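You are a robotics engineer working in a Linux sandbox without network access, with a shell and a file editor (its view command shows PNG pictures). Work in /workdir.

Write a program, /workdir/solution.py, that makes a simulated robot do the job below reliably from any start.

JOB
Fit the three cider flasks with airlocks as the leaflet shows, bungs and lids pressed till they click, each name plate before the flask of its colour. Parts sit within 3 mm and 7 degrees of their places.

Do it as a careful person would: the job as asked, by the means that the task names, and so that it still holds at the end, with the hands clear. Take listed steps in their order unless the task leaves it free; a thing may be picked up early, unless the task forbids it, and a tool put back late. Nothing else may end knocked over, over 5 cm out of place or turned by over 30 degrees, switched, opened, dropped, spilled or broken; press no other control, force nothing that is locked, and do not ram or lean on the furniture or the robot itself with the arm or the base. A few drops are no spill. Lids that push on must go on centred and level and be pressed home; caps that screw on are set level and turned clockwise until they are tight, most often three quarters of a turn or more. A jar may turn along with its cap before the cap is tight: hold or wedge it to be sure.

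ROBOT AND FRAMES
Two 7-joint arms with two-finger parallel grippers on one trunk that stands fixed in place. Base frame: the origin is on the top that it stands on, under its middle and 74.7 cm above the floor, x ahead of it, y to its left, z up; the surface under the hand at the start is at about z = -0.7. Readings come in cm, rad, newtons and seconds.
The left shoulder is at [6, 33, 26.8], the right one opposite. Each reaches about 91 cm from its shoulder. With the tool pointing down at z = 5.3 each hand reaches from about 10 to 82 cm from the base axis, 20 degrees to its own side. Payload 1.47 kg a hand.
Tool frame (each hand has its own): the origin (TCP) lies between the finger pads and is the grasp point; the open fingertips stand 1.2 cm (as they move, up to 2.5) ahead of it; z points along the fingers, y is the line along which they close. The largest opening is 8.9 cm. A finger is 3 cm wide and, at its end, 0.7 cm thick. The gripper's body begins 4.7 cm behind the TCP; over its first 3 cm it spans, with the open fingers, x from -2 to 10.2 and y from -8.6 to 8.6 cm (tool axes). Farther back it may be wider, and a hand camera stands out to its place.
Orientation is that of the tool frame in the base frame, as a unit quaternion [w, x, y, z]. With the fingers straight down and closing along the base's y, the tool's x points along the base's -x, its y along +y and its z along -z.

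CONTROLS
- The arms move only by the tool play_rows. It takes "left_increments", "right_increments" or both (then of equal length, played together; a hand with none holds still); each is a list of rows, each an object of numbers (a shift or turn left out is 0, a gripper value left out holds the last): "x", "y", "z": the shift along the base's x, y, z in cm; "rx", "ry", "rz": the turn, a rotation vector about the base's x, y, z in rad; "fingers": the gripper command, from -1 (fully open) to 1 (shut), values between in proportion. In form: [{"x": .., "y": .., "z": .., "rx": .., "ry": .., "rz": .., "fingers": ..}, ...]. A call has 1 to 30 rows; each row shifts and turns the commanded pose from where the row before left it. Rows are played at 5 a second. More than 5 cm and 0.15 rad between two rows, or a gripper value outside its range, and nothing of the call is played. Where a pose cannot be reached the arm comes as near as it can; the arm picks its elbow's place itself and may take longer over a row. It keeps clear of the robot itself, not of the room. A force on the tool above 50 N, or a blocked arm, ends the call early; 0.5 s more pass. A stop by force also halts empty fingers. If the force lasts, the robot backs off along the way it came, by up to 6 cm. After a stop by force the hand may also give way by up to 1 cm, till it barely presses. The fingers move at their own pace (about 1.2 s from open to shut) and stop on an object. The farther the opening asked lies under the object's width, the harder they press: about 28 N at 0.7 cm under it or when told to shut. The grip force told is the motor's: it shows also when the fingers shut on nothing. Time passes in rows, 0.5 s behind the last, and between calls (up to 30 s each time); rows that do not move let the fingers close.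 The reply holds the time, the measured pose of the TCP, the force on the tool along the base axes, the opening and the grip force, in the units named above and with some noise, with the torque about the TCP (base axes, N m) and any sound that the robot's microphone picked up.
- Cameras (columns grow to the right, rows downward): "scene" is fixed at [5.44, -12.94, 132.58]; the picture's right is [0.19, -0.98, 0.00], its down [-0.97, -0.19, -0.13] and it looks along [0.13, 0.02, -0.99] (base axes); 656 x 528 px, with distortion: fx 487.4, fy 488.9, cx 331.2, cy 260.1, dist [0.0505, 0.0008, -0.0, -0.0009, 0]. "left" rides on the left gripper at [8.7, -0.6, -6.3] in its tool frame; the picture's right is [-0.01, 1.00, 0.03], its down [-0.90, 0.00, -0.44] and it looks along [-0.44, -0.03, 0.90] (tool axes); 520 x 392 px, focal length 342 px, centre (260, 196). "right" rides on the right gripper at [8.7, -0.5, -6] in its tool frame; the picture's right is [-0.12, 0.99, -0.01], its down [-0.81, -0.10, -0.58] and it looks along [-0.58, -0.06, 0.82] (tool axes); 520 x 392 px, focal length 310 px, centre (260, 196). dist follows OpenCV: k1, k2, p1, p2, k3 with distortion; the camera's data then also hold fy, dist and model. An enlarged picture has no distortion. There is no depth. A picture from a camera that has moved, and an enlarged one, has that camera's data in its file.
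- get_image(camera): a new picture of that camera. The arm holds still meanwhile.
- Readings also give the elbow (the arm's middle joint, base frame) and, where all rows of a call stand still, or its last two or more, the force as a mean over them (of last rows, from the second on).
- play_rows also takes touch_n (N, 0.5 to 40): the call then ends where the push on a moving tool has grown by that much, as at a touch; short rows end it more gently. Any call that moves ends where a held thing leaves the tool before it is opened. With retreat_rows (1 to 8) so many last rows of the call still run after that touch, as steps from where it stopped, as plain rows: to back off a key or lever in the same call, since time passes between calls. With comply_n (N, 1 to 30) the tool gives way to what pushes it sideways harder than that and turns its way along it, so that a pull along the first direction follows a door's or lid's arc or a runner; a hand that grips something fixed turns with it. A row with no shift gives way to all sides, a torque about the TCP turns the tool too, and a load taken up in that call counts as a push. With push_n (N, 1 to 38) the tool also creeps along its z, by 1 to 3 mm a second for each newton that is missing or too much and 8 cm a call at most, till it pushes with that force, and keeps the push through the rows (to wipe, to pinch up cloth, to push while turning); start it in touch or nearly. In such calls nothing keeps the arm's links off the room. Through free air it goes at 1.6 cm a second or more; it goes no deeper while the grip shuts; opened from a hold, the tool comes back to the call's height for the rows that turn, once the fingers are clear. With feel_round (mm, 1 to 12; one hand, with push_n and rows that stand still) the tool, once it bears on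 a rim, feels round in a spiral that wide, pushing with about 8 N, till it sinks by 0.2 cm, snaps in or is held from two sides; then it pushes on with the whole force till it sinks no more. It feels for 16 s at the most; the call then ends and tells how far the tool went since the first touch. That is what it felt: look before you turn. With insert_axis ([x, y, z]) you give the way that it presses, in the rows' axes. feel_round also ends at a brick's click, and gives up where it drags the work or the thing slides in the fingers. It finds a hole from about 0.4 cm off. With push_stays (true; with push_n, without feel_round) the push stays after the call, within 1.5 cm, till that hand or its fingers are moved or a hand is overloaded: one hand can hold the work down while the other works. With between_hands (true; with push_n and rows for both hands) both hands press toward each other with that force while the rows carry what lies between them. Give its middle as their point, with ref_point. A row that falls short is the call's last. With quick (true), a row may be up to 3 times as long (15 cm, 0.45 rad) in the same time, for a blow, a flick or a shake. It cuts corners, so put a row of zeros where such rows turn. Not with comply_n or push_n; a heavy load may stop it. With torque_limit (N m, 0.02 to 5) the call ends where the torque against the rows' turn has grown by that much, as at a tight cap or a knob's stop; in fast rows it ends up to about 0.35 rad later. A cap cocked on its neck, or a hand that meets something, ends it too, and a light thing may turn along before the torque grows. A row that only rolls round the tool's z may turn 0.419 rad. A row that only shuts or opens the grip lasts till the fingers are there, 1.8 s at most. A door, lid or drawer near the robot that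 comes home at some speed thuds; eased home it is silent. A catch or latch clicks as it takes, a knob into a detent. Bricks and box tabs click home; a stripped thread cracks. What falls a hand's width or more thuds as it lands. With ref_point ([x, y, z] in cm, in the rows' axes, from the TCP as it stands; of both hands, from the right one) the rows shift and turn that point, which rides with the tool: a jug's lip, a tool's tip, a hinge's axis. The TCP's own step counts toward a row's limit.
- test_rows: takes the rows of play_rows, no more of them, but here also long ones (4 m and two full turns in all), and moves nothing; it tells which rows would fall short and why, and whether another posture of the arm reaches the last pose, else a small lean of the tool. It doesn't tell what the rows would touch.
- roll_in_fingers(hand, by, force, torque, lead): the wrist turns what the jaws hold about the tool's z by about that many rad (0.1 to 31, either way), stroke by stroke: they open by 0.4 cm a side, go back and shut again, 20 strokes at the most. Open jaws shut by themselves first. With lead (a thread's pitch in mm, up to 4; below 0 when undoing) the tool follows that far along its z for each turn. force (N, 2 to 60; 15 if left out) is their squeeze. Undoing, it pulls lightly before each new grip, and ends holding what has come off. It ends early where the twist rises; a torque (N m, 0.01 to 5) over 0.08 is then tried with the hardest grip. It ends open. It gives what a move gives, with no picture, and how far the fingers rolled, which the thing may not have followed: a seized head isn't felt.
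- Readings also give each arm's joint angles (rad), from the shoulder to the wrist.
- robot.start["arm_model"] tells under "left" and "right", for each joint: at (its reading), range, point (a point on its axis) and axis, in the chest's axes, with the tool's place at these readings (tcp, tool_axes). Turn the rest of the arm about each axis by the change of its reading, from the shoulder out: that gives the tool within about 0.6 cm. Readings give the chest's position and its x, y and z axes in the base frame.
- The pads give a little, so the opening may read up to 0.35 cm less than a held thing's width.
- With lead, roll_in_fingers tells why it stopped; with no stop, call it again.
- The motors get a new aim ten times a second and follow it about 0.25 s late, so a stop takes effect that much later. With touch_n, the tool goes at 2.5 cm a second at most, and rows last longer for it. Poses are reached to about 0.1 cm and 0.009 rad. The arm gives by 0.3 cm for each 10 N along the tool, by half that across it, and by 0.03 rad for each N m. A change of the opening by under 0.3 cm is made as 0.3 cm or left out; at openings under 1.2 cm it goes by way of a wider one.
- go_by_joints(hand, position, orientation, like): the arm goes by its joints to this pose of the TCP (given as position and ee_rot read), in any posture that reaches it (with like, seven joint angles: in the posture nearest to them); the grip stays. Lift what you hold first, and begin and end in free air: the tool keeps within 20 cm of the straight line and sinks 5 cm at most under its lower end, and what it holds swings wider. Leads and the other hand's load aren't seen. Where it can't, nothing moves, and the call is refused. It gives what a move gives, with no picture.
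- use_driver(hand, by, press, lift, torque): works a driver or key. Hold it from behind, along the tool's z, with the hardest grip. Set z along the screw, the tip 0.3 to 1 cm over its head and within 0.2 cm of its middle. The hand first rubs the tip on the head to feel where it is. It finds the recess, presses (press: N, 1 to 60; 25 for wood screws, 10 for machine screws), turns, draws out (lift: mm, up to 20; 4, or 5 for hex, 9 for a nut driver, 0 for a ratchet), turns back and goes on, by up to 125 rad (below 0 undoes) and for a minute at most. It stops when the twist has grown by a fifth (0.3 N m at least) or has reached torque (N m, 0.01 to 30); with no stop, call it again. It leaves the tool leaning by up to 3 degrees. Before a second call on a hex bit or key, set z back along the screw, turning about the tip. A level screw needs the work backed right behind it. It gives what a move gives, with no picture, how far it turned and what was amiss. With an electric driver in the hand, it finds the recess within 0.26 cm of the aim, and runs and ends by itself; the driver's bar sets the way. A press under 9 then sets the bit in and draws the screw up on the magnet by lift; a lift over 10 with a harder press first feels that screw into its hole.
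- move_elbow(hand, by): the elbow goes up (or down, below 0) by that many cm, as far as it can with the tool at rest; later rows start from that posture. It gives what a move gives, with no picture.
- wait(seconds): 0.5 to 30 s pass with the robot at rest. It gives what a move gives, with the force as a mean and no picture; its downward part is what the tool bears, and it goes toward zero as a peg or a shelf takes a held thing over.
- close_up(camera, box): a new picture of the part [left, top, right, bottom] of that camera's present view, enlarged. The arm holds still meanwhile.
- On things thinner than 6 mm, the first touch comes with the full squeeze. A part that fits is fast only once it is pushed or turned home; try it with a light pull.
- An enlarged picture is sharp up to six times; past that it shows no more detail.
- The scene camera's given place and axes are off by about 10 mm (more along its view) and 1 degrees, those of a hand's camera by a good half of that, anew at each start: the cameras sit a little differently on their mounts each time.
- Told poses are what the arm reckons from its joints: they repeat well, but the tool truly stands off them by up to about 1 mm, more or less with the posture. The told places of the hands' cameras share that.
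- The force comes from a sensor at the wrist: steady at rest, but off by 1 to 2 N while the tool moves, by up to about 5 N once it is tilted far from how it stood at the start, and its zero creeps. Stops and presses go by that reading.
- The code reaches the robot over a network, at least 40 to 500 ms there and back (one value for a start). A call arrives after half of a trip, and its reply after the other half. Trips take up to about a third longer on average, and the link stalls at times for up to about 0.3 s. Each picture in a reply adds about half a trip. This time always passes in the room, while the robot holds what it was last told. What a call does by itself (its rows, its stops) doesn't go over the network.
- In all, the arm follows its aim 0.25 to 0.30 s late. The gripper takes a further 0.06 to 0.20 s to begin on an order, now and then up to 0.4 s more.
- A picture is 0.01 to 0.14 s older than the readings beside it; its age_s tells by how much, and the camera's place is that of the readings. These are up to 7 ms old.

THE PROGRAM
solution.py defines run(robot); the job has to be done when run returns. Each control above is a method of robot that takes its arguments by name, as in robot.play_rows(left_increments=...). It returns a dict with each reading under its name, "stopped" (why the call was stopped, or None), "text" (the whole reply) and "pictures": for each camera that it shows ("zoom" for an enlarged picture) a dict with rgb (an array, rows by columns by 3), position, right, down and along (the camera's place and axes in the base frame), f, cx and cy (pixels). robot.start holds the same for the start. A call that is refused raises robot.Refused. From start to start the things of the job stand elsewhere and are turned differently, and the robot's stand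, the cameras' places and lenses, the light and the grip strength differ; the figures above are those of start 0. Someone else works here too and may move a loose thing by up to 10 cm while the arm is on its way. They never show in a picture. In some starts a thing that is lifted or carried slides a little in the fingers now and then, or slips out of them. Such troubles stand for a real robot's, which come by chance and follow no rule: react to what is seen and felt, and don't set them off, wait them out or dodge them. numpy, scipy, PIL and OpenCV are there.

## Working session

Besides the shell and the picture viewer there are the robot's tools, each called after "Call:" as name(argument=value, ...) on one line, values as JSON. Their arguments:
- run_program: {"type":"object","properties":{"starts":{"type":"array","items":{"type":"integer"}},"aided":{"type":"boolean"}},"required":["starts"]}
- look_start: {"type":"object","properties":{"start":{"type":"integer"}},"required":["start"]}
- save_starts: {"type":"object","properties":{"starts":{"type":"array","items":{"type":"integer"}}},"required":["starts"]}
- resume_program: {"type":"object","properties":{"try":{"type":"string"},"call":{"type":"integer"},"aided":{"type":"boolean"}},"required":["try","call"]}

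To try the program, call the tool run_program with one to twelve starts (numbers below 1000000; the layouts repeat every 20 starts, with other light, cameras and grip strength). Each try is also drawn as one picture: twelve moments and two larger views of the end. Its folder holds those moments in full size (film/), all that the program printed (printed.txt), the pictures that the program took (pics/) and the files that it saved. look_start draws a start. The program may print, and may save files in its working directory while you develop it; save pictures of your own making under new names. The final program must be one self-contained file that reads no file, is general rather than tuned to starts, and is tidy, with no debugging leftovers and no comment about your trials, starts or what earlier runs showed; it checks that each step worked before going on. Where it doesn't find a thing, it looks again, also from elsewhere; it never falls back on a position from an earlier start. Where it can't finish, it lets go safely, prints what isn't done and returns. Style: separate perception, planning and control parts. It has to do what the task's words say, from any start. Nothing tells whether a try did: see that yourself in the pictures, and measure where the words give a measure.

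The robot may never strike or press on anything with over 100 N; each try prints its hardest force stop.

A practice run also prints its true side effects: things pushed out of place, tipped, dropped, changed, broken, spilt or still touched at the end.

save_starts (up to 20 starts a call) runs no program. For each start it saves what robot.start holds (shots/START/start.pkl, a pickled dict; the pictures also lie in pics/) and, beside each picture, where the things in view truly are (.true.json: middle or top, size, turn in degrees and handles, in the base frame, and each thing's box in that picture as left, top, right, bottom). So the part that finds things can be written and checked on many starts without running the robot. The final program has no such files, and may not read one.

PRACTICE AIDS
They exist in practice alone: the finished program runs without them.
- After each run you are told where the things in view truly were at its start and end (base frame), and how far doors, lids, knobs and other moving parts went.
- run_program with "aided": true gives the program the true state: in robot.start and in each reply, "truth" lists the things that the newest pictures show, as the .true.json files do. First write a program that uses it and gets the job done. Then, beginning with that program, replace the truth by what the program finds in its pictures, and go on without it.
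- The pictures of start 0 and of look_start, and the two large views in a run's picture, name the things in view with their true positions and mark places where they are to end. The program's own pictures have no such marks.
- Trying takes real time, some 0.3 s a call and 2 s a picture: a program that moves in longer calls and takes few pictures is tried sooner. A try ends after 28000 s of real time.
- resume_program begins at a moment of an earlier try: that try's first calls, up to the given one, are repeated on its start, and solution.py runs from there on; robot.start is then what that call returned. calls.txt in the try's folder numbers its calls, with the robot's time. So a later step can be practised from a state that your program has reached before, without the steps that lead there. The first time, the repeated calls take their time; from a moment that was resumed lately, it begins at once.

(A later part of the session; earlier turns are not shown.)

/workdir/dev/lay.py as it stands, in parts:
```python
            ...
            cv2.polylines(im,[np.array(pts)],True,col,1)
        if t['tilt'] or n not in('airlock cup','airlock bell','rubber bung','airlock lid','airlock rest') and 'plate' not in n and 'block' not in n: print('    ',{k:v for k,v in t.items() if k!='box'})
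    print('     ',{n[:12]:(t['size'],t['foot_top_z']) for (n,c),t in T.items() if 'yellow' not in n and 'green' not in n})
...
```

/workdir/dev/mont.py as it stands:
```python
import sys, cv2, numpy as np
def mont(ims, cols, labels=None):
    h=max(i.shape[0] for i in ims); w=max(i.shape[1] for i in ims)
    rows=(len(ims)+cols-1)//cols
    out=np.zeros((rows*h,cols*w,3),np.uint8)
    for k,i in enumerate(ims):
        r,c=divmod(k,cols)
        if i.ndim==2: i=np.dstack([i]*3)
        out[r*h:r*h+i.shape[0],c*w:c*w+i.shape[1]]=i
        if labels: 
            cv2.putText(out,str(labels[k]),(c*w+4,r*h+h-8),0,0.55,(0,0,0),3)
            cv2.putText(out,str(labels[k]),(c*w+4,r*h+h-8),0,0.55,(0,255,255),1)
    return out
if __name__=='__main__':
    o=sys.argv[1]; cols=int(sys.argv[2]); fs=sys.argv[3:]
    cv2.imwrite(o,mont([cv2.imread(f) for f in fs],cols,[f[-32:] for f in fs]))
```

```bash
cd /workdir; cat > src/00_head.py <<'E'
"""Fits three cider flasks with their name plates and airlocks.

The file has five parts: geometry, models of the things and of the robot, perception,
planning and control. Lengths are in cm, angles in rad, forces in N, and poses are
4 x 4 matrices in the base frame unless said otherwise.
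"""
import itertools
from dataclasses import dataclass, field, replace
from functools import cached_property

import cv2
import numpy as np
from scipy.spatial.transform import Rotation

# ======================================================================================
# Geometry
# ======================================================================================

X, Y, Z = np.eye(3)
inverse = np.linalg.inv


def length(vectors):
    return np.sqrt(np.einsum("...i,...i", vectors, vectors))


def unit(vectors):
    return vectors / np.maximum(length(vectors), 1e-9)[..., None]


def wrapped(angles):
    return (angles + np.pi) % (2 * np.pi) - np.pi


def full_circle(count):
    return np.arange(count) * 2 * np.pi / count


def level_direction(angles):
    return np.stack([np.cos(angles), np.sin(angles), np.zeros_like(angles)], axis=-1)


def shifted(offset):
    """The translation by an offset, or by each of many."""
    offset = np.asarray(offset, float)
    pose = np.tile(np.eye(4), offset.shape[:-1] + (1, 1))
    pose[..., :3, 3] = offset
    return pose


def turned(axis, angle=1.0):
    """The rotation about an axis by an angle, or by each of many."""
    vector = np.asarray(axis, float) * np.asarray(angle, float)[..., None]
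    pose = np.tile(np.eye(4), vector.shape[:-1] + (1, 1))
    if vector.size:
        matrices = Rotation.from_rotvec(vector.reshape(-1, 3)).as_matrix()
        pose[..., :3, :3] = matrices.reshape(vector.shape + (3,))
    return pose


def from_axes(axes, position):
    """The pose whose x, y and z axes are given."""
    return shifted(position) @ turned(Rotation.from_matrix(np.transpose(axes)).as_rotvec())


def carried(pose, points):
    """Points given in the frame of a pose, or of each of many, seen from outside it."""
    points = np.asarray(points, float)
    offset = pose[..., :3, 3] if points.ndim == 1 else pose[..., None, :3, 3]
    return points @ np.swapaxes(pose[..., :3, :3], -1, -2) + offset


def difference(start, goal):
    """The shift and the rotation vector that lead from one pose to another."""
    turn = Rotation.from_matrix(goal[:3, :3] @ start[:3, :3].T).as_rotvec()
    return goal[:3, 3] - start[:3, 3], turn


def nudged(pose, shift, turn):
    """A pose shifted, and turned about its own origin."""
    origin = pose[:3, 3]
    return shifted(origin + shift) @ turned(turn) @ shifted(-origin) @ pose


def straight_line(start, goal, stride, swing=0.1):
    """Evenly spaced poses from just after start up to goal."""
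    shift, turn = difference(start, goal)
    count = int(np.ceil(max(length(shift) / stride, length(turn) / swing, 1e-6)))
    shares = np.arange(1, count + 1)[:, None] / count
    return list(nudged(start, shares * shift, shares * turn))


E
cat > src/10_models.py <<'E'
# ======================================================================================
# Models: the things of the job, at their nominal size
# ======================================================================================


def line(start, end, spacing=1.0):
    """Samples of a straight edge, each a point and a tangent."""
    start, end = np.asarray(start, float), np.asarray(end, float)
    count = int(np.clip(round(length(end - start) / spacing), 1, 24))
    points = start + (np.arange(count)[:, None] + 0.5) / count * (end - start)
    return np.hstack([points, np.tile(unit(end - start), (count, 1))])


def circle(diameter, z, x=0.0, y=0.0, spacing=0.4):
    angles = full_circle(int(np.clip(round(np.pi * diameter / spacing), 8, 36)))
    points = level_direction(angles) * diameter / 2 + (x, y, z)
    return np.hstack([points, level_direction(angles + np.pi / 2)])


def rectangle(xs, ys, z, spacing=1.0):
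    corners = [(xs[i], ys[j], z) for i, j in ((0, 0), (1, 0), (1, 1), (0, 1), (0, 0))]
    return np.vstack([line(a, b, spacing) for a, b in zip(corners, corners[1:])])


def carried_edges(pose, edges):
    return np.hstack([carried(pose, edges[:, :3]), edges[:, 3:] @ pose[:3, :3].T])


@dataclass(eq=False)
class Solid:
    """A box, or a drum along its own z; its edges are sampled if it has a spacing."""

    frame: np.ndarray
    half: np.ndarray
    is_round: bool
    spacing: float

    @cached_property
    def inward(self):
        return inverse(self.frame)

    @cached_property
    def corners(self):
        if self.is_round:
            ring = level_direction(full_circle(16))
            signs = np.vstack([ring - Z, ring + Z])
        else:
            signs = np.array(list(itertools.product((-1, 1), repeat=3)))
        return carried(self.frame, signs * self.half)

    @cached_property
    def creases(self):
        x, y, z = self.half
        if self.is_round:
            return [circle(2 * x, level, spacing=self.spacing) for level in (-z, z)]
        faces = [rectangle((-x, x), (-y, y), level, self.spacing) for level in (-z, z)]
        return faces + [line((a, b, -z), (a, b, z), self.spacing) for a in (-x, x) for b in (-y, y)]

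    def edges(self, eye):
        """The creases and, for a drum, the two flanks that an eye sees."""
        edges = list(self.creases)
        if self.is_round:
            x, y, _ = carried(self.inward, eye)
            radius, _, z = self.half
            aside = np.arccos(radius / max(np.hypot(x, y), radius))
            for foot in radius * level_direction(np.arctan2(y, x) + np.array([-aside, aside])):
                edges.append(line(foot - z * Z, foot + z * Z, self.spacing))
        return carried_edges(self.frame, np.vstack(edges))

    def distance(self, points):
        local = carried(self.inward, points)
        beyond = np.abs(local) - self.half
        if self.is_round:
            beyond = beyond[:, 1:]
            beyond[:, 0] = length(local[:, :2]) - self.half[0]
        return length(np.maximum(beyond, 0)) + np.minimum(beyond.max(axis=1), 0)

    def hides(self, eye, points, grown):
        """Whether the solid, grown by a margin, lies between an eye and each point."""
        eye = carried(self.inward, eye)
        rays = carried(self.inward, points) - eye + 1e-9
        half = self.half + grown
        first, second = (-half - eye) / rays, (half - eye) / rays
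        enter, leave = np.minimum(first, second), np.maximum(first, second)
        if self.is_round:
            square = length(rays[:, :2]) ** 2
            nearest = -(rays[:, :2] @ eye[:2]) / square
            chord = nearest ** 2 - (eye[:2] @ eye[:2] - half[0] ** 2) / square
            chord = np.sign(chord) * np.sqrt(np.abs(chord))
            enter[:, 0], leave[:, 0] = nearest - chord, nearest + chord
        return np.maximum(enter.max(axis=1), 0) < np.minimum(leave.min(axis=1), 1)


def box(xs, ys, zs, spacing=0.0, frame=np.eye(4)):
    limits = np.array([xs, ys, zs], float)
    return Solid(frame @ shifted(limits.mean(axis=1)), np.ptp(limits, axis=1) / 2, False, spacing)


def drum(diameter, zs, x=0.0, y=0.0, spacing=0.0):
    half = np.array([diameter, diameter, zs[1] - zs[0]]) / 2
    return Solid(shifted((x, y, np.mean(zs))), half, True, spacing)


def around(middle, size):
    return middle - size / 2, middle + size / 2


@dataclass(eq=False)
class Shape:
    """A union of solids with marks, which are further edges on its surface."""

    name: str
    solids: list
    marks: list = field(default_factory=list)

    @cached_property
    def corners(self):
        return np.vstack([solid.corners for solid in self.solids])

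    @cached_property
    def middle(self):
        return (self.corners.min(axis=0) + self.corners.max(axis=0)) / 2

    @cached_property
    def radius(self):
        return length(self.corners - self.middle).max()


@dataclass(eq=False)
class Thing:
    """A shape at a pose and a size."""

    shape: Shape
    pose: np.ndarray
    scale: float = 1.0

    @property
    def middle(self):
        return self.to_world(self.shape.middle)

    @property
    def radius(self):
        return self.shape.radius * self.scale

    @property
    def corners(self):
        return self.to_world(self.shape.corners)

    def to_world(self, points):
        return carried(self.pose, np.multiply(points, self.scale))

    def to_local(self, points):
        return (points - self.pose[:3, 3]) @ self.pose[:3, :3] / self.scale

    def distance(self, points):
        local = self.to_local(points)
        return self.scale * np.min([solid.distance(local) for solid in self.shape.solids], axis=0)

    def hides(self, eye, points, grown=0.0):
        eye, points = self.to_local(eye), self.to_local(points)
        return np.any([solid.hides(eye, points, grown) for solid in self.shape.solids], axis=0)

    def edges(self, eye):
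        """Points and tangents of the edges that face an eye."""
        drawn = [solid.edges(self.to_local(eye)) for solid in self.shape.solids if solid.spacing]
        edges = np.vstack(drawn + self.shape.marks)
        points = self.to_world(edges[:, :3])
        shown = ~self.hides(eye, points, -0.02)
        return points[shown], edges[shown, 3:] @ self.pose[:3, :3].T


# The rack's origin is on the table under the middle of its front edge; y points to its back.
FLASK_XS = (-12.3, 0.0, 12.3)
FLASK_Y = 11.25
FLASK_WIDTH = 9.2
SLOT_Y = 1.65
SLOT_FLOOR = 0.6
BOARD_TOP = 1.6
YOKE_TOP = 15.0
NECK_TOP = 17.5
LABEL_HEIGHT = 5.0

RACK = Shape(
    "rack",
    [box(around(0, 39.1), (0, 17.1), (0, BOARD_TOP), 1.2),
     box(around(0, 39.1), around(FLASK_Y, 5.8), (14.2, YOKE_TOP), 1.0)]
    + [drum(1.4, (BOARD_TOP, 15.4), x, FLASK_Y) for x in (-18.6, 18.6)]
    + [drum(width, zs, x, FLASK_Y) for x in FLASK_XS for width, zs in (
        (FLASK_WIDTH, (BOARD_TOP, 9.5)), (8.4, (9.5, 11.0)), (6.8, (11.0, 12.5)), (4.4, (12.5, NECK_TOP)))]
    + [box(around(x, 2.3), around(y, 2.3), (0, 0.3)) for x in (-20.7, 20.7) for y in (6.0, 12.9)],
    [rectangle(around(x, 5.0), around(SLOT_Y, 1.03), BOARD_TOP, 0.4) for x in FLASK_XS])

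BLOCK = Shape("slotted block", [box(around(0, 21.88), around(0, 5.2), (0, 1.62), 1.0)])
REST = Shape("airlock rest", [box(around(0, 18.87), around(0, 5.63), (0, 2.8), 1.0)],
             [circle(1.2, 2.8, x) for x in (-6.6, 0.0, 6.6)])
LEAFLET = Shape("leaflet", [box(around(0, 43.0), (0, 0.3), (0, 29.0), 2.0, turned(X, -0.35)),
                            box(around(0, 43.0), (9.0, 19.7), (0, 26.0))])
WALL = Shape("wall", [box(around(0, 600), (0, 100), (-100, 200))])

# Every part has its origin in the middle of its foot; a plate's name faces its -y.
PLATES = {colour: Shape(f"{colour} name plate", [box(around(0, 4.81), around(0, 0.8), (0, 4.62), 0.4)])
          for colour in ("red", "yellow", "green")}
BUNG = Shape("bung", [drum(3.95, (1.38, 3.0), spacing=0.4), drum(2.93, (0.55, 1.38), spacing=0.6),
                      drum(2.6, (0, 0.55), spacing=0.6)], [circle(1.3, 3.0), circle(1.3, 0.0)])
CUP = Shape("cup", [drum(4.03, (2.5, 7.35), spacing=0.4), drum(0.92, (0, 2.5), spacing=0.4),
                    drum(0.95, (7.35, 7.8))], [circle(3.7, 7.35), circle(0.9, 7.8)])
BELL = Shape("bell", [drum(2.45, (0, 3.58), spacing=0.3)], [circle(2.15, 0.0)])
LID = Shape("lid", [drum(4.85, (0, 1.16), spacing=0.4), drum(3.92, (1.16, 2.45), spacing=0.4)],
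            [circle(4.4, 0.0)])


E
cat > src/15_robot.py <<'E'
# ======================================================================================
# Models: the robot
# ======================================================================================

FULL_OPENING = 8.88


def beads(start, end, radius, count):
    """A row of spheres, each a centre and a radius."""
    return np.column_stack([np.linspace(start, end, count), np.full(count, radius)])


# The links of an arm that points straight up, from its shoulder; each with the joint before it.
LINKS = (
    (0, beads((0, 0, -23), (0, 0, 0), 5.4, 7)),
    (1, beads((0, 6, 0), (0, 6.5, 8), 5.0, 3)),
    (1, beads((0, 4.5, 12), (0, 0, 19), 4.9, 3)),
    (2, beads((0.5, 0, 23), (5.25, 2, 29.3), 4.9, 3)),
    (3, beads((5.25, -2, 29.3), (5.25, -6.5, 29.3), 4.9, 2)),
    (3, beads((2, -6.5, 33), (-2.5, -2, 41), 4.7, 3)),
    (4, beads((-2.5, 0, 45), (-2.5, 0, 49), 4.5, 2)),
    (4, beads((-2.5, 3, 54), (-2.5, 5, 63.5), 4.1, 3)),
    (5, beads((-2.5, 0, 63.5), (-2.5, -3, 63.5), 4.4, 2)),
    (5, beads((-10.1, 0, 65), (-10.1, 0, 71), 4.4, 3)),
)
MAST = np.vstack([beads((0, 0, 0), (0, 0, 6), 6.5, 2), beads((0, 0, 10), (-14, 0, 72), 3.5, 15),
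                  beads((-14, 0, 80), (-14, 0, 80), 9.0, 1)])


def finger_swing(opening):
    """The angle of the parallel links that carry a finger."""
    return np.arcsin((opening / 2 - 0.9) / 5.5)


def fingertip(opening):
    """How far the fingertips stand ahead of the TCP."""
    return 5.5 * np.cos(finger_swing(opening)) - 3.0


def finger_shape(opening):
    """The two fingers in the tool frame."""
    half, tip = opening / 2, fingertip(opening)
    solids = []
    for side in (-1, 1):
        solids.append(box(around(0, 3.1), (side * half, side * (half + 0.7)), (tip - 4.6, tip), 0.25))
        solids.append(box(around(0, 1.8), (side * (half + 0.1), side * (half + 1.35)), (tip - 5.4, tip - 0.9)))
    return Shape("fingers", solids)


def hand_spheres(opening, mount):
    """Spheres that cover the gripper and its camera, in the tool frame."""
    half, tip, swing = opening / 2, fingertip(opening), finger_swing(opening) + 0.5
    knuckle = np.array([0, 3.5 + 4.7 * np.sin(swing), 4.7 * np.cos(swing) - 9.1])
    side = np.vstack(
        [beads((x, half + 0.35, tip - 0.35), (x, half + 0.35, tip - 4.2), 0.37, 5) for x in (-1.2, 1.2)]
        + [beads((0, half + 0.35, tip - 0.35), (0, half + 0.35, tip - 0.35), 0.37, 1),
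           beads((0, half + 0.7, tip - 1.5), (0, half + 0.7, tip - 3.5), 0.7, 3),
           beads((0, half + 1.1, tip - 4.6), (0, half + 2.6, tip - 6.1), 0.9, 2),
           beads(knuckle, (0, 3.5, -9.1), 0.8, 4),
           beads((0, 2.6, -7.2), (0, 2.6, -9.5), 2.6, 2)])
    lens = carried(mount, (0, 0, -2.3))
    return np.vstack([side, side * (1, -1, 1, 1),
                      beads((0, 0, -7.0), (0, 0, -7.0), 2.5, 1),
                      beads((0, 0, -11.5), (0, 0, -17), 4.2, 3),
                      beads((-3.7, 0, -9.5), (-3.7, 0, -10.3), 2.1, 2),
                      beads(lens, lens, 2.6, 1),
                      beads((4.5, 0, -11.7), (7.5, 0, -9.8), 0.9, 3)])


def carried_spheres(pose, spheres):
    centres = carried(pose, spheres[:, :3])
    return np.concatenate([centres, np.broadcast_to(spheres[:, 3:], centres.shape[:-1] + (1,))], axis=-1)


def camera_pose(picture):
    return from_axes([picture["right"], picture["down"], picture["along"]], picture["position"])


class Arm:
    """The kinematics of an arm, its camera's mount and its latest readings."""

    def __init__(self, side, start):
        self.side = side
        self.read(start)
        model, chest = start["arm_model"][side], np.array(start["chest position"])
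        self.lowest, self.highest = np.transpose(model["range"])
        undone, axes, pivots = np.eye(4), [], []
        for point, axis, angle in zip(model["point"], model["axis"], model["at"]):
            pivots.append(carried(undone, chest + point))
            axes.append(unit(undone[:3, :3] @ axis))
            undone = shifted(pivots[-1]) @ turned(axes[-1], -angle) @ shifted(-pivots[-1]) @ undone
        self.axes, self.pivots, self.shoulder = np.array(axes), np.array(pivots), pivots[0]
        self.senses = np.sign(self.axes.sum(axis=1))
        self.upright_tool = undone @ from_axes(model["tool_axes"], chest + model["tcp"])
        self.twists = np.zeros((7, 4, 4))
        self.twists[:, :3, :3] = np.cross(np.eye(3), self.axes[:, None])
        self.twists[:, :3, 3] = np.cross(self.pivots, self.axes)
        self.mount = inverse(self.tool) @ camera_pose(start["pictures"][side])
        self.mount_error = np.eye(4)

    def read(self, reply):
        w, x, y, z = reply[f"{self.side}_ee_rot"]
        turn = Rotation.from_quat([x, y, z, w]).as_rotvec()
        self.tool = shifted(reply[f"{self.side}_position"]) @ turned(turn)
        self.posture = np.array(reply[f"{self.side}_joint angles"])
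        self.opening = float(np.clip(reply[f"{self.side}_gripper_width"], 0, FULL_OPENING))
        self.force = np.array(reply[f"{self.side}_force"])

    def frames(self, postures):
        """How each link is displaced from where it is when the arm points straight up."""
        angles = np.asarray(postures)[..., None, None]
        frames = np.eye(4) + np.sin(angles) * self.twists + (1 - np.cos(angles)) * (self.twists @ self.twists)
        for joint in range(1, 7):
            frames[..., joint, :, :] = frames[..., joint - 1, :, :] @ frames[..., joint, :, :]
        return frames

    def tool_at(self, postures):
        return self.frames(postures)[..., 6, :, :] @ self.upright_tool

    def link_spheres(self, postures):
        frames = self.frames(postures) @ shifted(self.shoulder)
        return np.concatenate([carried_spheres(frames[..., joint, :, :], row) for joint, row in LINKS], axis=-2)

    def spheres(self, posture):
        hand = carried_spheres(self.tool_at(posture), hand_spheres(self.opening, self.mount))
        return np.vstack([self.link_spheres(posture), hand])

    def slack(self, postures):
        """How far the joint nearest to the end of its range is from it."""
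        return np.minimum(postures - self.lowest, self.highest - postures).min(axis=-1)

    def follow(self, posture, poses):
        """The postures of least joint motion along tool poses, or None if one is out of reach."""
        postures = []
        for pose in poses:
            for _ in range(8):
                frames = self.frames(posture)
                tool = frames[6] @ self.upright_tool
                shift, turn = difference(tool, pose)
                error = np.concatenate([shift / 30, turn])
                if length(error) < 2e-3:
                    break
                axes = np.einsum("jab,jb->ja", frames[:, :3, :3], self.axes)
                pivots = np.einsum("jab,jb->ja", frames[:, :3, :3], self.pivots) + frames[:, :3, 3]
                rates = np.hstack([np.cross(axes, tool[:3, 3] - pivots) / 30, axes])
                step = rates @ np.linalg.solve(rates.T @ rates + 1e-3 * np.eye(6), error)
                posture = posture + step / max(1.0, np.abs(step).max() / 0.15)
            else:
                return None
            postures.append(posture)
        return np.array(postures)

    def solve(self, poses, swivels=24):
        """Postures that reach tool poses, each with the index of its pose.

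        The last joint is sampled; the other six then follow in closed form.
        """
        upper, fore = self.pivots[3] - self.shoulder, self.pivots[4] - self.pivots[3]
        hands = np.asarray(poses) @ inverse(self.upright_tool)
        x, y, _ = (carried(inverse(hands), self.shoulder) - self.pivots[6]).T
        index, swivel, wrist_side, shoulder_side = (
            grid.ravel() for grid in np.meshgrid(np.arange(len(hands)), full_circle(swivels), (-1, 1), (-1, 1)))
        q7 = swivel - np.arctan2(y, x)[index]
        wrists = hands[index] @ shifted(self.pivots[6]) @ turned(Z, -q7) @ shifted(-self.pivots[6])
        span = carried(wrists, self.pivots[4]) - self.shoulder
        bend = (length(span) ** 2 - upper @ upper - fore @ fore) / (2 * length(upper) * length(fore))
        q4 = np.arctan2(upper[0], upper[2]) - np.arctan2(fore[0], fore[2]) + np.arccos(np.clip(bend, -1, 1))
        in_forearm = carried(turned(Y, -q4), upper) + fore
        x, y, z = np.einsum("nba,nb->an", wrists[:, :3, :3], span)
        lean = in_forearm[:, 2] / np.hypot(x, z)
        q6 = wrist_side * np.arccos(np.clip(lean, -1, 1)) - np.arctan2(x, z)
        q5 = np.arctan2(0, in_forearm[:, 0]) - np.arctan2(y, x * np.cos(q6) + z * np.sin(q6))
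        rest = wrists @ turned(Y, -q6) @ turned(Z, -q5) @ turned(Y, -q4)
        q1 = np.arctan2(shoulder_side * rest[:, 1, 2], shoulder_side * rest[:, 0, 2])
        q2 = shoulder_side * np.arccos(np.clip(rest[:, 2, 2], -1, 1))
        q3 = np.arctan2(shoulder_side * rest[:, 2, 1], -shoulder_side * rest[:, 2, 0])
        postures = wrapped(np.column_stack([q1, q2, q3, q4, q5, q6, q7]) * self.senses)
        valid = (np.abs(bend) < 1) & (np.abs(lean) < 1) & (self.slack(postures) > 0)
        return postures[valid], index[valid]


E
cat > dev/build.py <<'E'
import glob,sys
src=''.join(open(f).read() for f in sorted(glob.glob('/workdir/src/*.py'))).rstrip()+'\n'
open('/workdir/dev/lib.py','w').write(src)
if len(sys.argv)>1:
    extra=''.join('\n\n'+open(f).read() for f in sys.argv[1:] if f!='final')
    open('/workdir/solution.py','w').write(src+extra)
compile(src,'lib','exec'); print(src.count('\n'),'lines')
E
python dev/build.py; cat > tmp/t.py <<'E'
import sys,pickle,time; sys.path.insert(0,'/workdir/dev')
from lib import *
from mont import mont
S=pickle.load(open('shots/3/start.pkl','rb'))
for side in('left','right'):
    a=Arm(side,S); print(a.senses,a.pivots.round(2)[[0,3,4,6]].tolist(), np.abs(a.tool_at(a.posture)-a.tool).max())
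    t=time.time(); Q,i=a.solve(np.array([a.tool]*100)); print(len(Q),time.time()-t, np.abs(a.tool_at(Q)-a.tool).max(), np.abs(Q-a.posture).max(1).min())
def proj(p,P):
    d=carried(inverse(camera_pose(p)),P); x=d[:,:2]/d[:,2:]
    if 'dist' in p: r2=(x**2).sum(1,keepdims=True); x=x*(1+p['dist'][0]*r2+p['dist'][1]*r2**2)
    return x*p['f']+[p['cx'],p['cy']],d[:,2]
def over(p,sp):
    im=p['rgb'][...,::-1].copy(); m=np.zeros(im.shape[:2],np.uint8); uv,z=proj(p,sp[:,:3])
    for u,d,r in zip(uv,z,sp[:,3]):
        if d>r+2 and abs(u).max()<3000: cv2.circle(m,tuple(u.round().astype(int).tolist()),int(round(p['f']*r/d)),1,-1)
    cv2.drawContours(im,cv2.findContours(m,cv2.RETR_LIST,1)[0],-1,(255,0,255),1); return im
ims=[];lab=[]
for n in range(20):
    S=pickle.load(open(f'shots/{n}/start.pkl','rb')); p=S['pictures']['scene']; print(n,p['position'],S.get('head pan, tilt'))
    if abs(p['position'][2]-78)>4 or abs(p['position'][0]+10)>6:
        A=[Arm(s,S) for s in('left','right')]; ims.append(over(p,np.vstack([a.spheres(a.posture) for a in A]+[MAST]))); lab.append(n)
cv2.imwrite('tmp/a.jpg',mont(ims[:9],3,lab))
L=pickle.load(open('runs/009_start18/log.pkl','rb')); a=Arm('right',L['start']); ims=[]
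for l in L['log']:
    if l['tag']=='grip': a.read(l['state']); ims.append(over(l['pic'],a.spheres(a.posture)))
cv2.imwrite('tmp/b.jpg',mont(ims,4))
E
python tmp/t.py
```

```text
482 lines
[-1.  1. -1.  1. -1.  1. -1.] [[6.0, 33.0, 26.8], [11.24, 33.0, 56.1], [3.48, 33.0, 90.36], [-4.11, 33.0, 100.07]] 0.052427524757753474
1900 0.015087127685546875 0.014092815372065637 0.23517167293164812
[1. 1. 1. 1. 1. 1. 1.] [[6.0, -33.0, 26.8], [11.26, -33.0, 56.1], [3.5, -33.0, 90.35], [-4.1, -32.99, 100.05]] 0.05482691424840169
3900 0.008700847625732422 0.009198644390554733 0.001670113946825702
0 [  5.44 -12.94 132.58] None
1 [ 20.9   72.08 155.47] None
2 [ -0.84 -32.14 121.79] None
3 [-10.14  -3.52  77.34] [-0.541, 1.119]
4 [  5.91 -22.01 131.05] None
5 [-37.17 -77.5  111.43] None
6 [-25.57  96.24 151.87] None
7 [  1.31 -92.26  77.73] None
8 [  9.11 -18.41 124.38] None
9 [-34.59  18.64  87.89] None
10 [ 41.31  26.95 119.36] None
11 [ 75.49  20.47 124.31] None
12 [-11.39 -16.1  152.9 ] None
13 [  2.65 112.59  79.02] None
14 [-8.76 -1.91 77.92] [-0.258, 1.037]
15 [   4.26 -113.13   84.15] None
16 [ -7.36 -30.75 124.31] None
17 [-59.83 124.92  96.24] None
18 [  5.38 -24.12 124.25] None
19 [34.12 75.   51.46] None
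```

View /workdir/tmp/a.jpg

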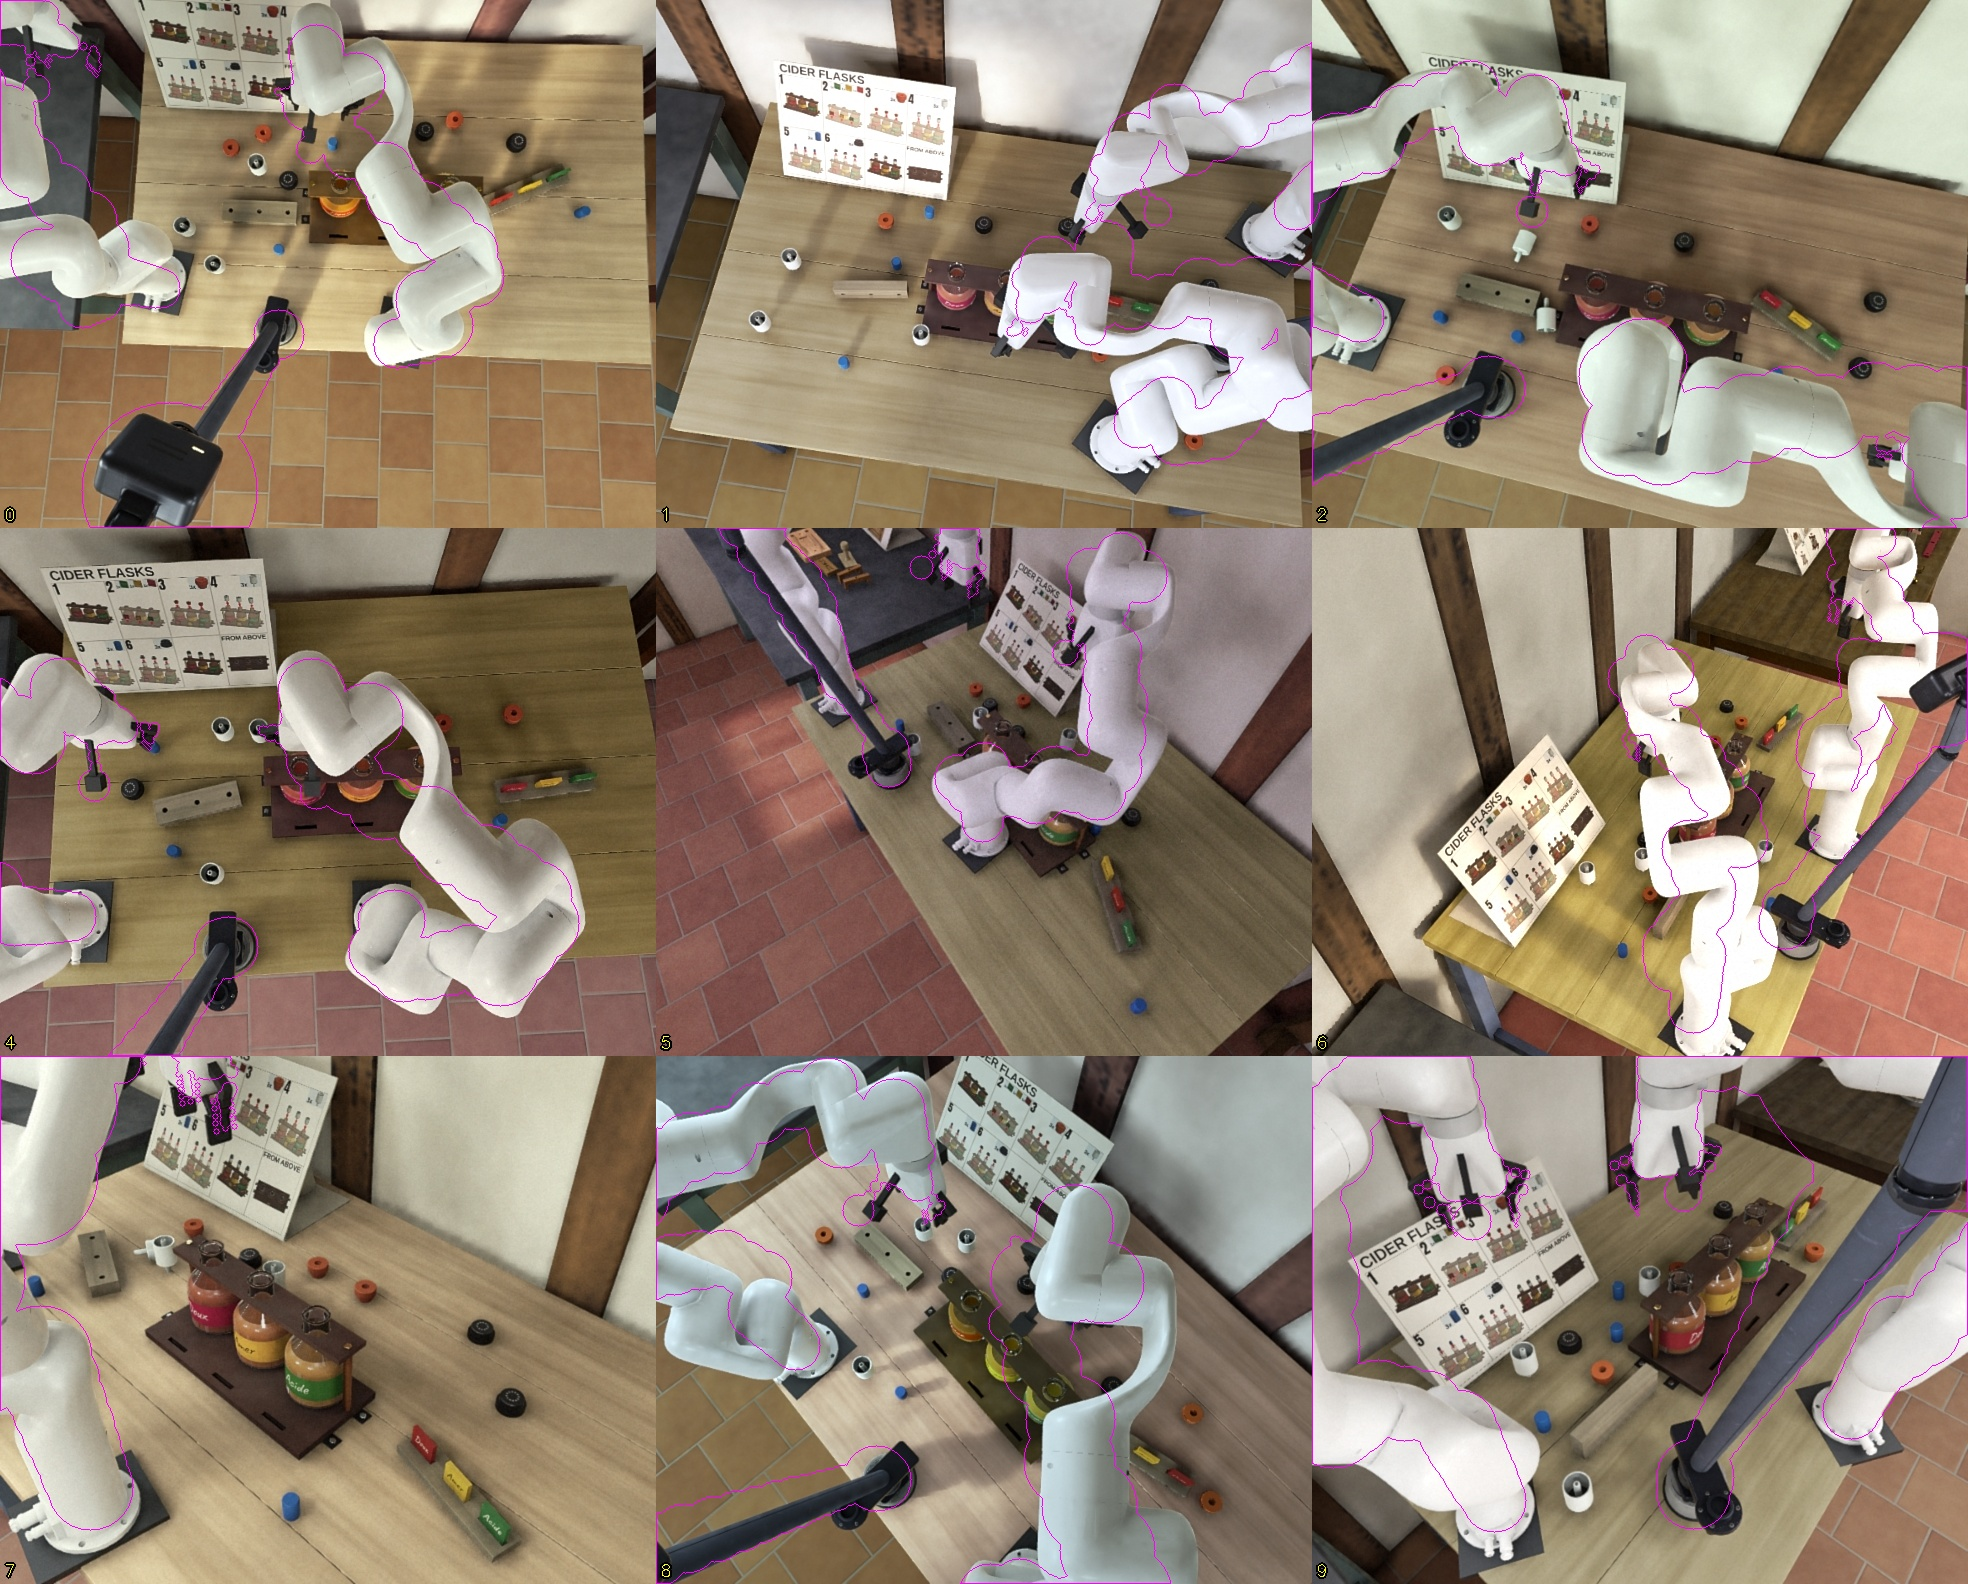

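View /workdir/tmp/b.jpg

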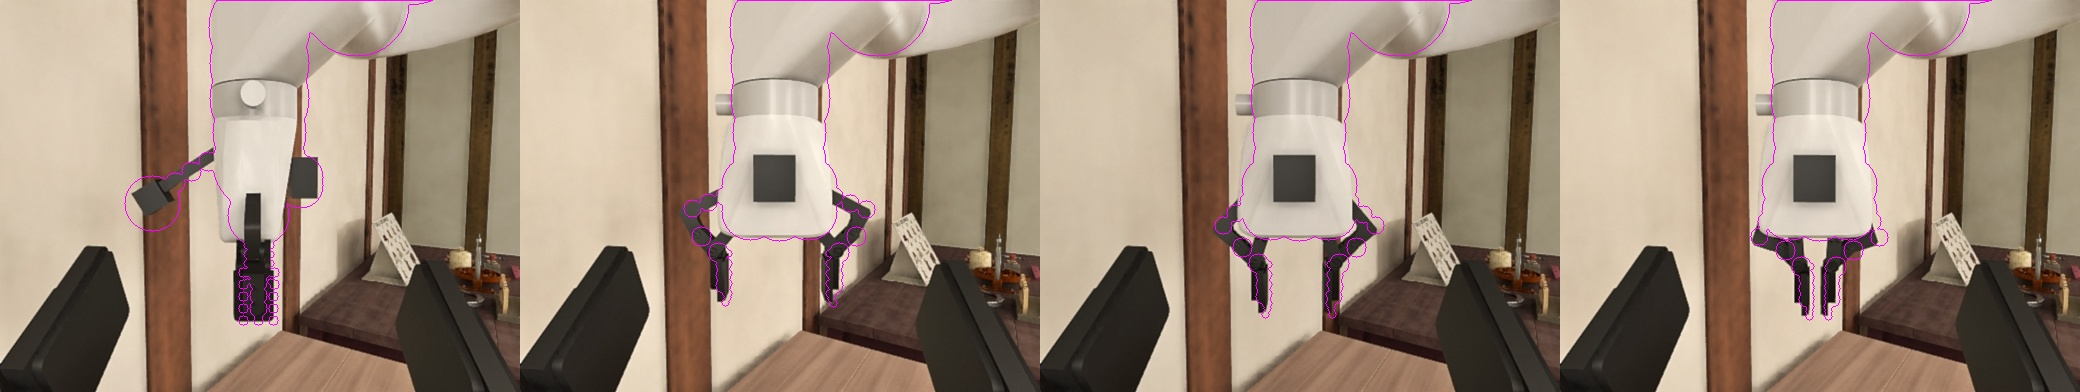

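```bash
cd /workdir; python - <<'E'
import re
s=open('src/15_robot.py').read()
s=s.replace("""    (4, beads((-2.5, 3, 54), (-2.5, 5, 63.5), 4.1, 3)),
    (5, beads((-2.5, 0, 63.5), (-2.5, -3, 63.5), 4.4, 2)),
    (5, beads((-10.1, 0, 65), (-10.1, 0, 71), 4.4, 3)),""","""    (4, beads((-2.5, -3.5, 54), (-2.5, -5, 63.5), 4.0, 3)),
    (5, beads((-2.5, -1.5, 63.5), (-2.5, 2, 63.5), 4.4, 2)),
    (5, beads((-10.1, 0, 62), (-10.1, 0, 71), 4.4, 4)),""")
s=s.replace("""    lens = carried(mount, (0, 0, -2.3))
""","").replace("beads(lens, lens, 2.6, 1)","beads((8.9, 0, -8.2), (8.9, 0, -8.2), 2.4, 1)").replace("def hand_spheres(opening, mount)","def hand_spheres(opening)").replace("hand_spheres(self.opening, self.mount)","hand_spheres(self.opening)")
s=s.replace("""MAST = np.vstack([beads((0, 0, 0), (0, 0, 6), 6.5, 2), beads((0, 0, 10), (-14, 0, 72), 3.5, 15),
                  beads((-14, 0, 80), (-14, 0, 80), 9.0, 1)])""","""MAST = np.vstack([beads((0, 0, 0), (0, 0, 5), 5.8, 2), beads((4, 0, 10), (-7, 0, 10), 4.0, 4),
                  beads((-2, 0, 14), (-14, 0, 72), 3.0, 16), beads((-14, 0, 80), (-14, 0, 80), 8.5, 1)])""")
open('src/15_robot.py','w').write(s)
s=open('tmp/t.py').read()
s=s.replace("print(n,p['position'],S.get('head pan, tilt'))","print(n,[(Arm(h,S).mount[:3,3].round(1).tolist(),Arm(h,S).mount[:3,2].round(2).tolist(),round(Arm(h,S).mount[0,0],2),S['pictures'][h]['f']) for h in('left','right')])").replace("mont(ims[:9],3,lab)","mont(ims[9:],3,lab[9:])")
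open('tmp/t.py','w').write(s)
E
python dev/build.py; python tmp/t.py | sed 's/np.float64//g' | tail -20
```

```text
481 lines
0 [([8.7, -0.6, -6.3], [-0.44, -0.03, 0.9], (-0.01), 342.2), ([8.6, -0.5, -6.0], [-0.58, -0.06, 0.82], (-0.12), 310.3)]
1 [([9.0, -0.5, -6.1], [-0.51, 0.03, 0.86], (0.02), 321.6), ([8.6, 0.4, -5.9], [-0.5, -0.03, 0.87], (0.05), 327.5)]
2 [([9.4, -0.3, -6.0], [-0.55, 0.04, 0.84], (0.06), 307.0), ([8.4, -0.5, -6.2], [-0.58, 0.04, 0.81], (-0.05), 310.4)]
3 [([9.2, 0.3, -6.1], [-0.49, -0.02, 0.87], (-0.03), 334.5), ([8.6, -0.6, -6.0], [-0.44, -0.05, 0.9], (0.01), 330.3)]
4 [([8.8, 0.3, -6.3], [-0.51, -0.04, 0.86], (-0.01), 318.1), ([8.7, -0.6, -5.6], [-0.44, -0.04, 0.9], (-0.09), 323.3)]
5 [([9.4, 0.2, -6.0], [-0.51, 0.0, 0.86], (0.08), 317.1), ([9.2, 0.1, -6.0], [-0.45, 0.0, 0.89], (0.03), 313.1)]
6 [([8.9, 0.4, -6.0], [-0.46, -0.03, 0.89], (-0.06), 382.9), ([9.1, 0.1, -6.1], [-0.44, -0.01, 0.9], (0.02), 346.2)]
7 [([8.4, -0.4, -5.7], [-0.57, -0.03, 0.82], (-0.02), 325.5), ([8.7, 0.3, -6.1], [-0.53, 0.03, 0.85], (-0.05), 347.5)]
8 [([8.8, 0.2, -6.1], [-0.53, -0.07, 0.84], (-0.08), 355.9), ([8.6, 0.2, -5.8], [-0.49, 0.06, 0.87], (0.04), 373.4)]
9 [([9.0, 0.7, -5.9], [-0.58, 0.06, 0.81], (-0.05), 359.4), ([8.8, 0.5, -6.0], [-0.46, -0.07, 0.89], (0.04), 334.8)]
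10 [([9.2, 0.6, -6.1], [-0.48, 0.06, 0.88], (-0.02), 363.4), ([8.8, -0.2, -6.2], [-0.46, -0.07, 0.88], (-0.01), 365.2)]
11 [([9.0, 0.3, -6.2], [-0.48, -0.03, 0.88], (0.03), 312.2), ([8.9, 0.2, -5.9], [-0.57, 0.07, 0.82], (0.1), 345.7)]
12 [([8.4, -0.1, -5.7], [-0.52, 0.05, 0.85], (0.05), 358.9), ([8.2, 0.1, -5.9], [-0.56, 0.05, 0.83], (0.05), 333.3)]
13 [([8.8, -0.3, -5.8], [-0.51, -0.04, 0.86], (-0.06), 311.6), ([9.1, -0.5, -6.2], [-0.55, -0.01, 0.83], (-0.01), 354.9)]
14 [([8.9, -0.2, -6.3], [-0.47, -0.03, 0.88], (0.03), 347.4), ([8.6, -0.6, -5.7], [-0.55, 0.0, 0.84], (0.08), 311.3)]
15 [([8.9, 0.2, -6.1], [-0.58, -0.06, 0.82], (0.0), 374.9), ([8.9, -0.4, -6.2], [-0.45, -0.0, 0.9], (-0.06), 311.7)]
16 [([8.8, -0.5, -5.9], [-0.55, -0.02, 0.84], (0.07), 362.8), ([8.4, 0.3, -5.8], [-0.53, 0.06, 0.85], (0.06), 328.1)]
17 [([9.5, -0.5, -6.1], [-0.45, -0.06, 0.89], (0.01), 337.3), ([9.4, 0.1, -6.3], [-0.52, -0.05, 0.85], (-0.01), 341.7)]
18 [([8.6, -0.1, -6.1], [-0.55, -0.04, 0.83], (0.01), 350.7), ([8.7, 0.5, -5.8], [-0.48, -0.06, 0.88], (0.01), 364.9)]
19 [([8.2, -0.2, -5.7], [-0.54, -0.02, 0.84], (-0.05), 384.1), ([8.6, 0.3, -6.2], [-0.45, 0.03, 0.89], (-0.01), 316.7)]
```

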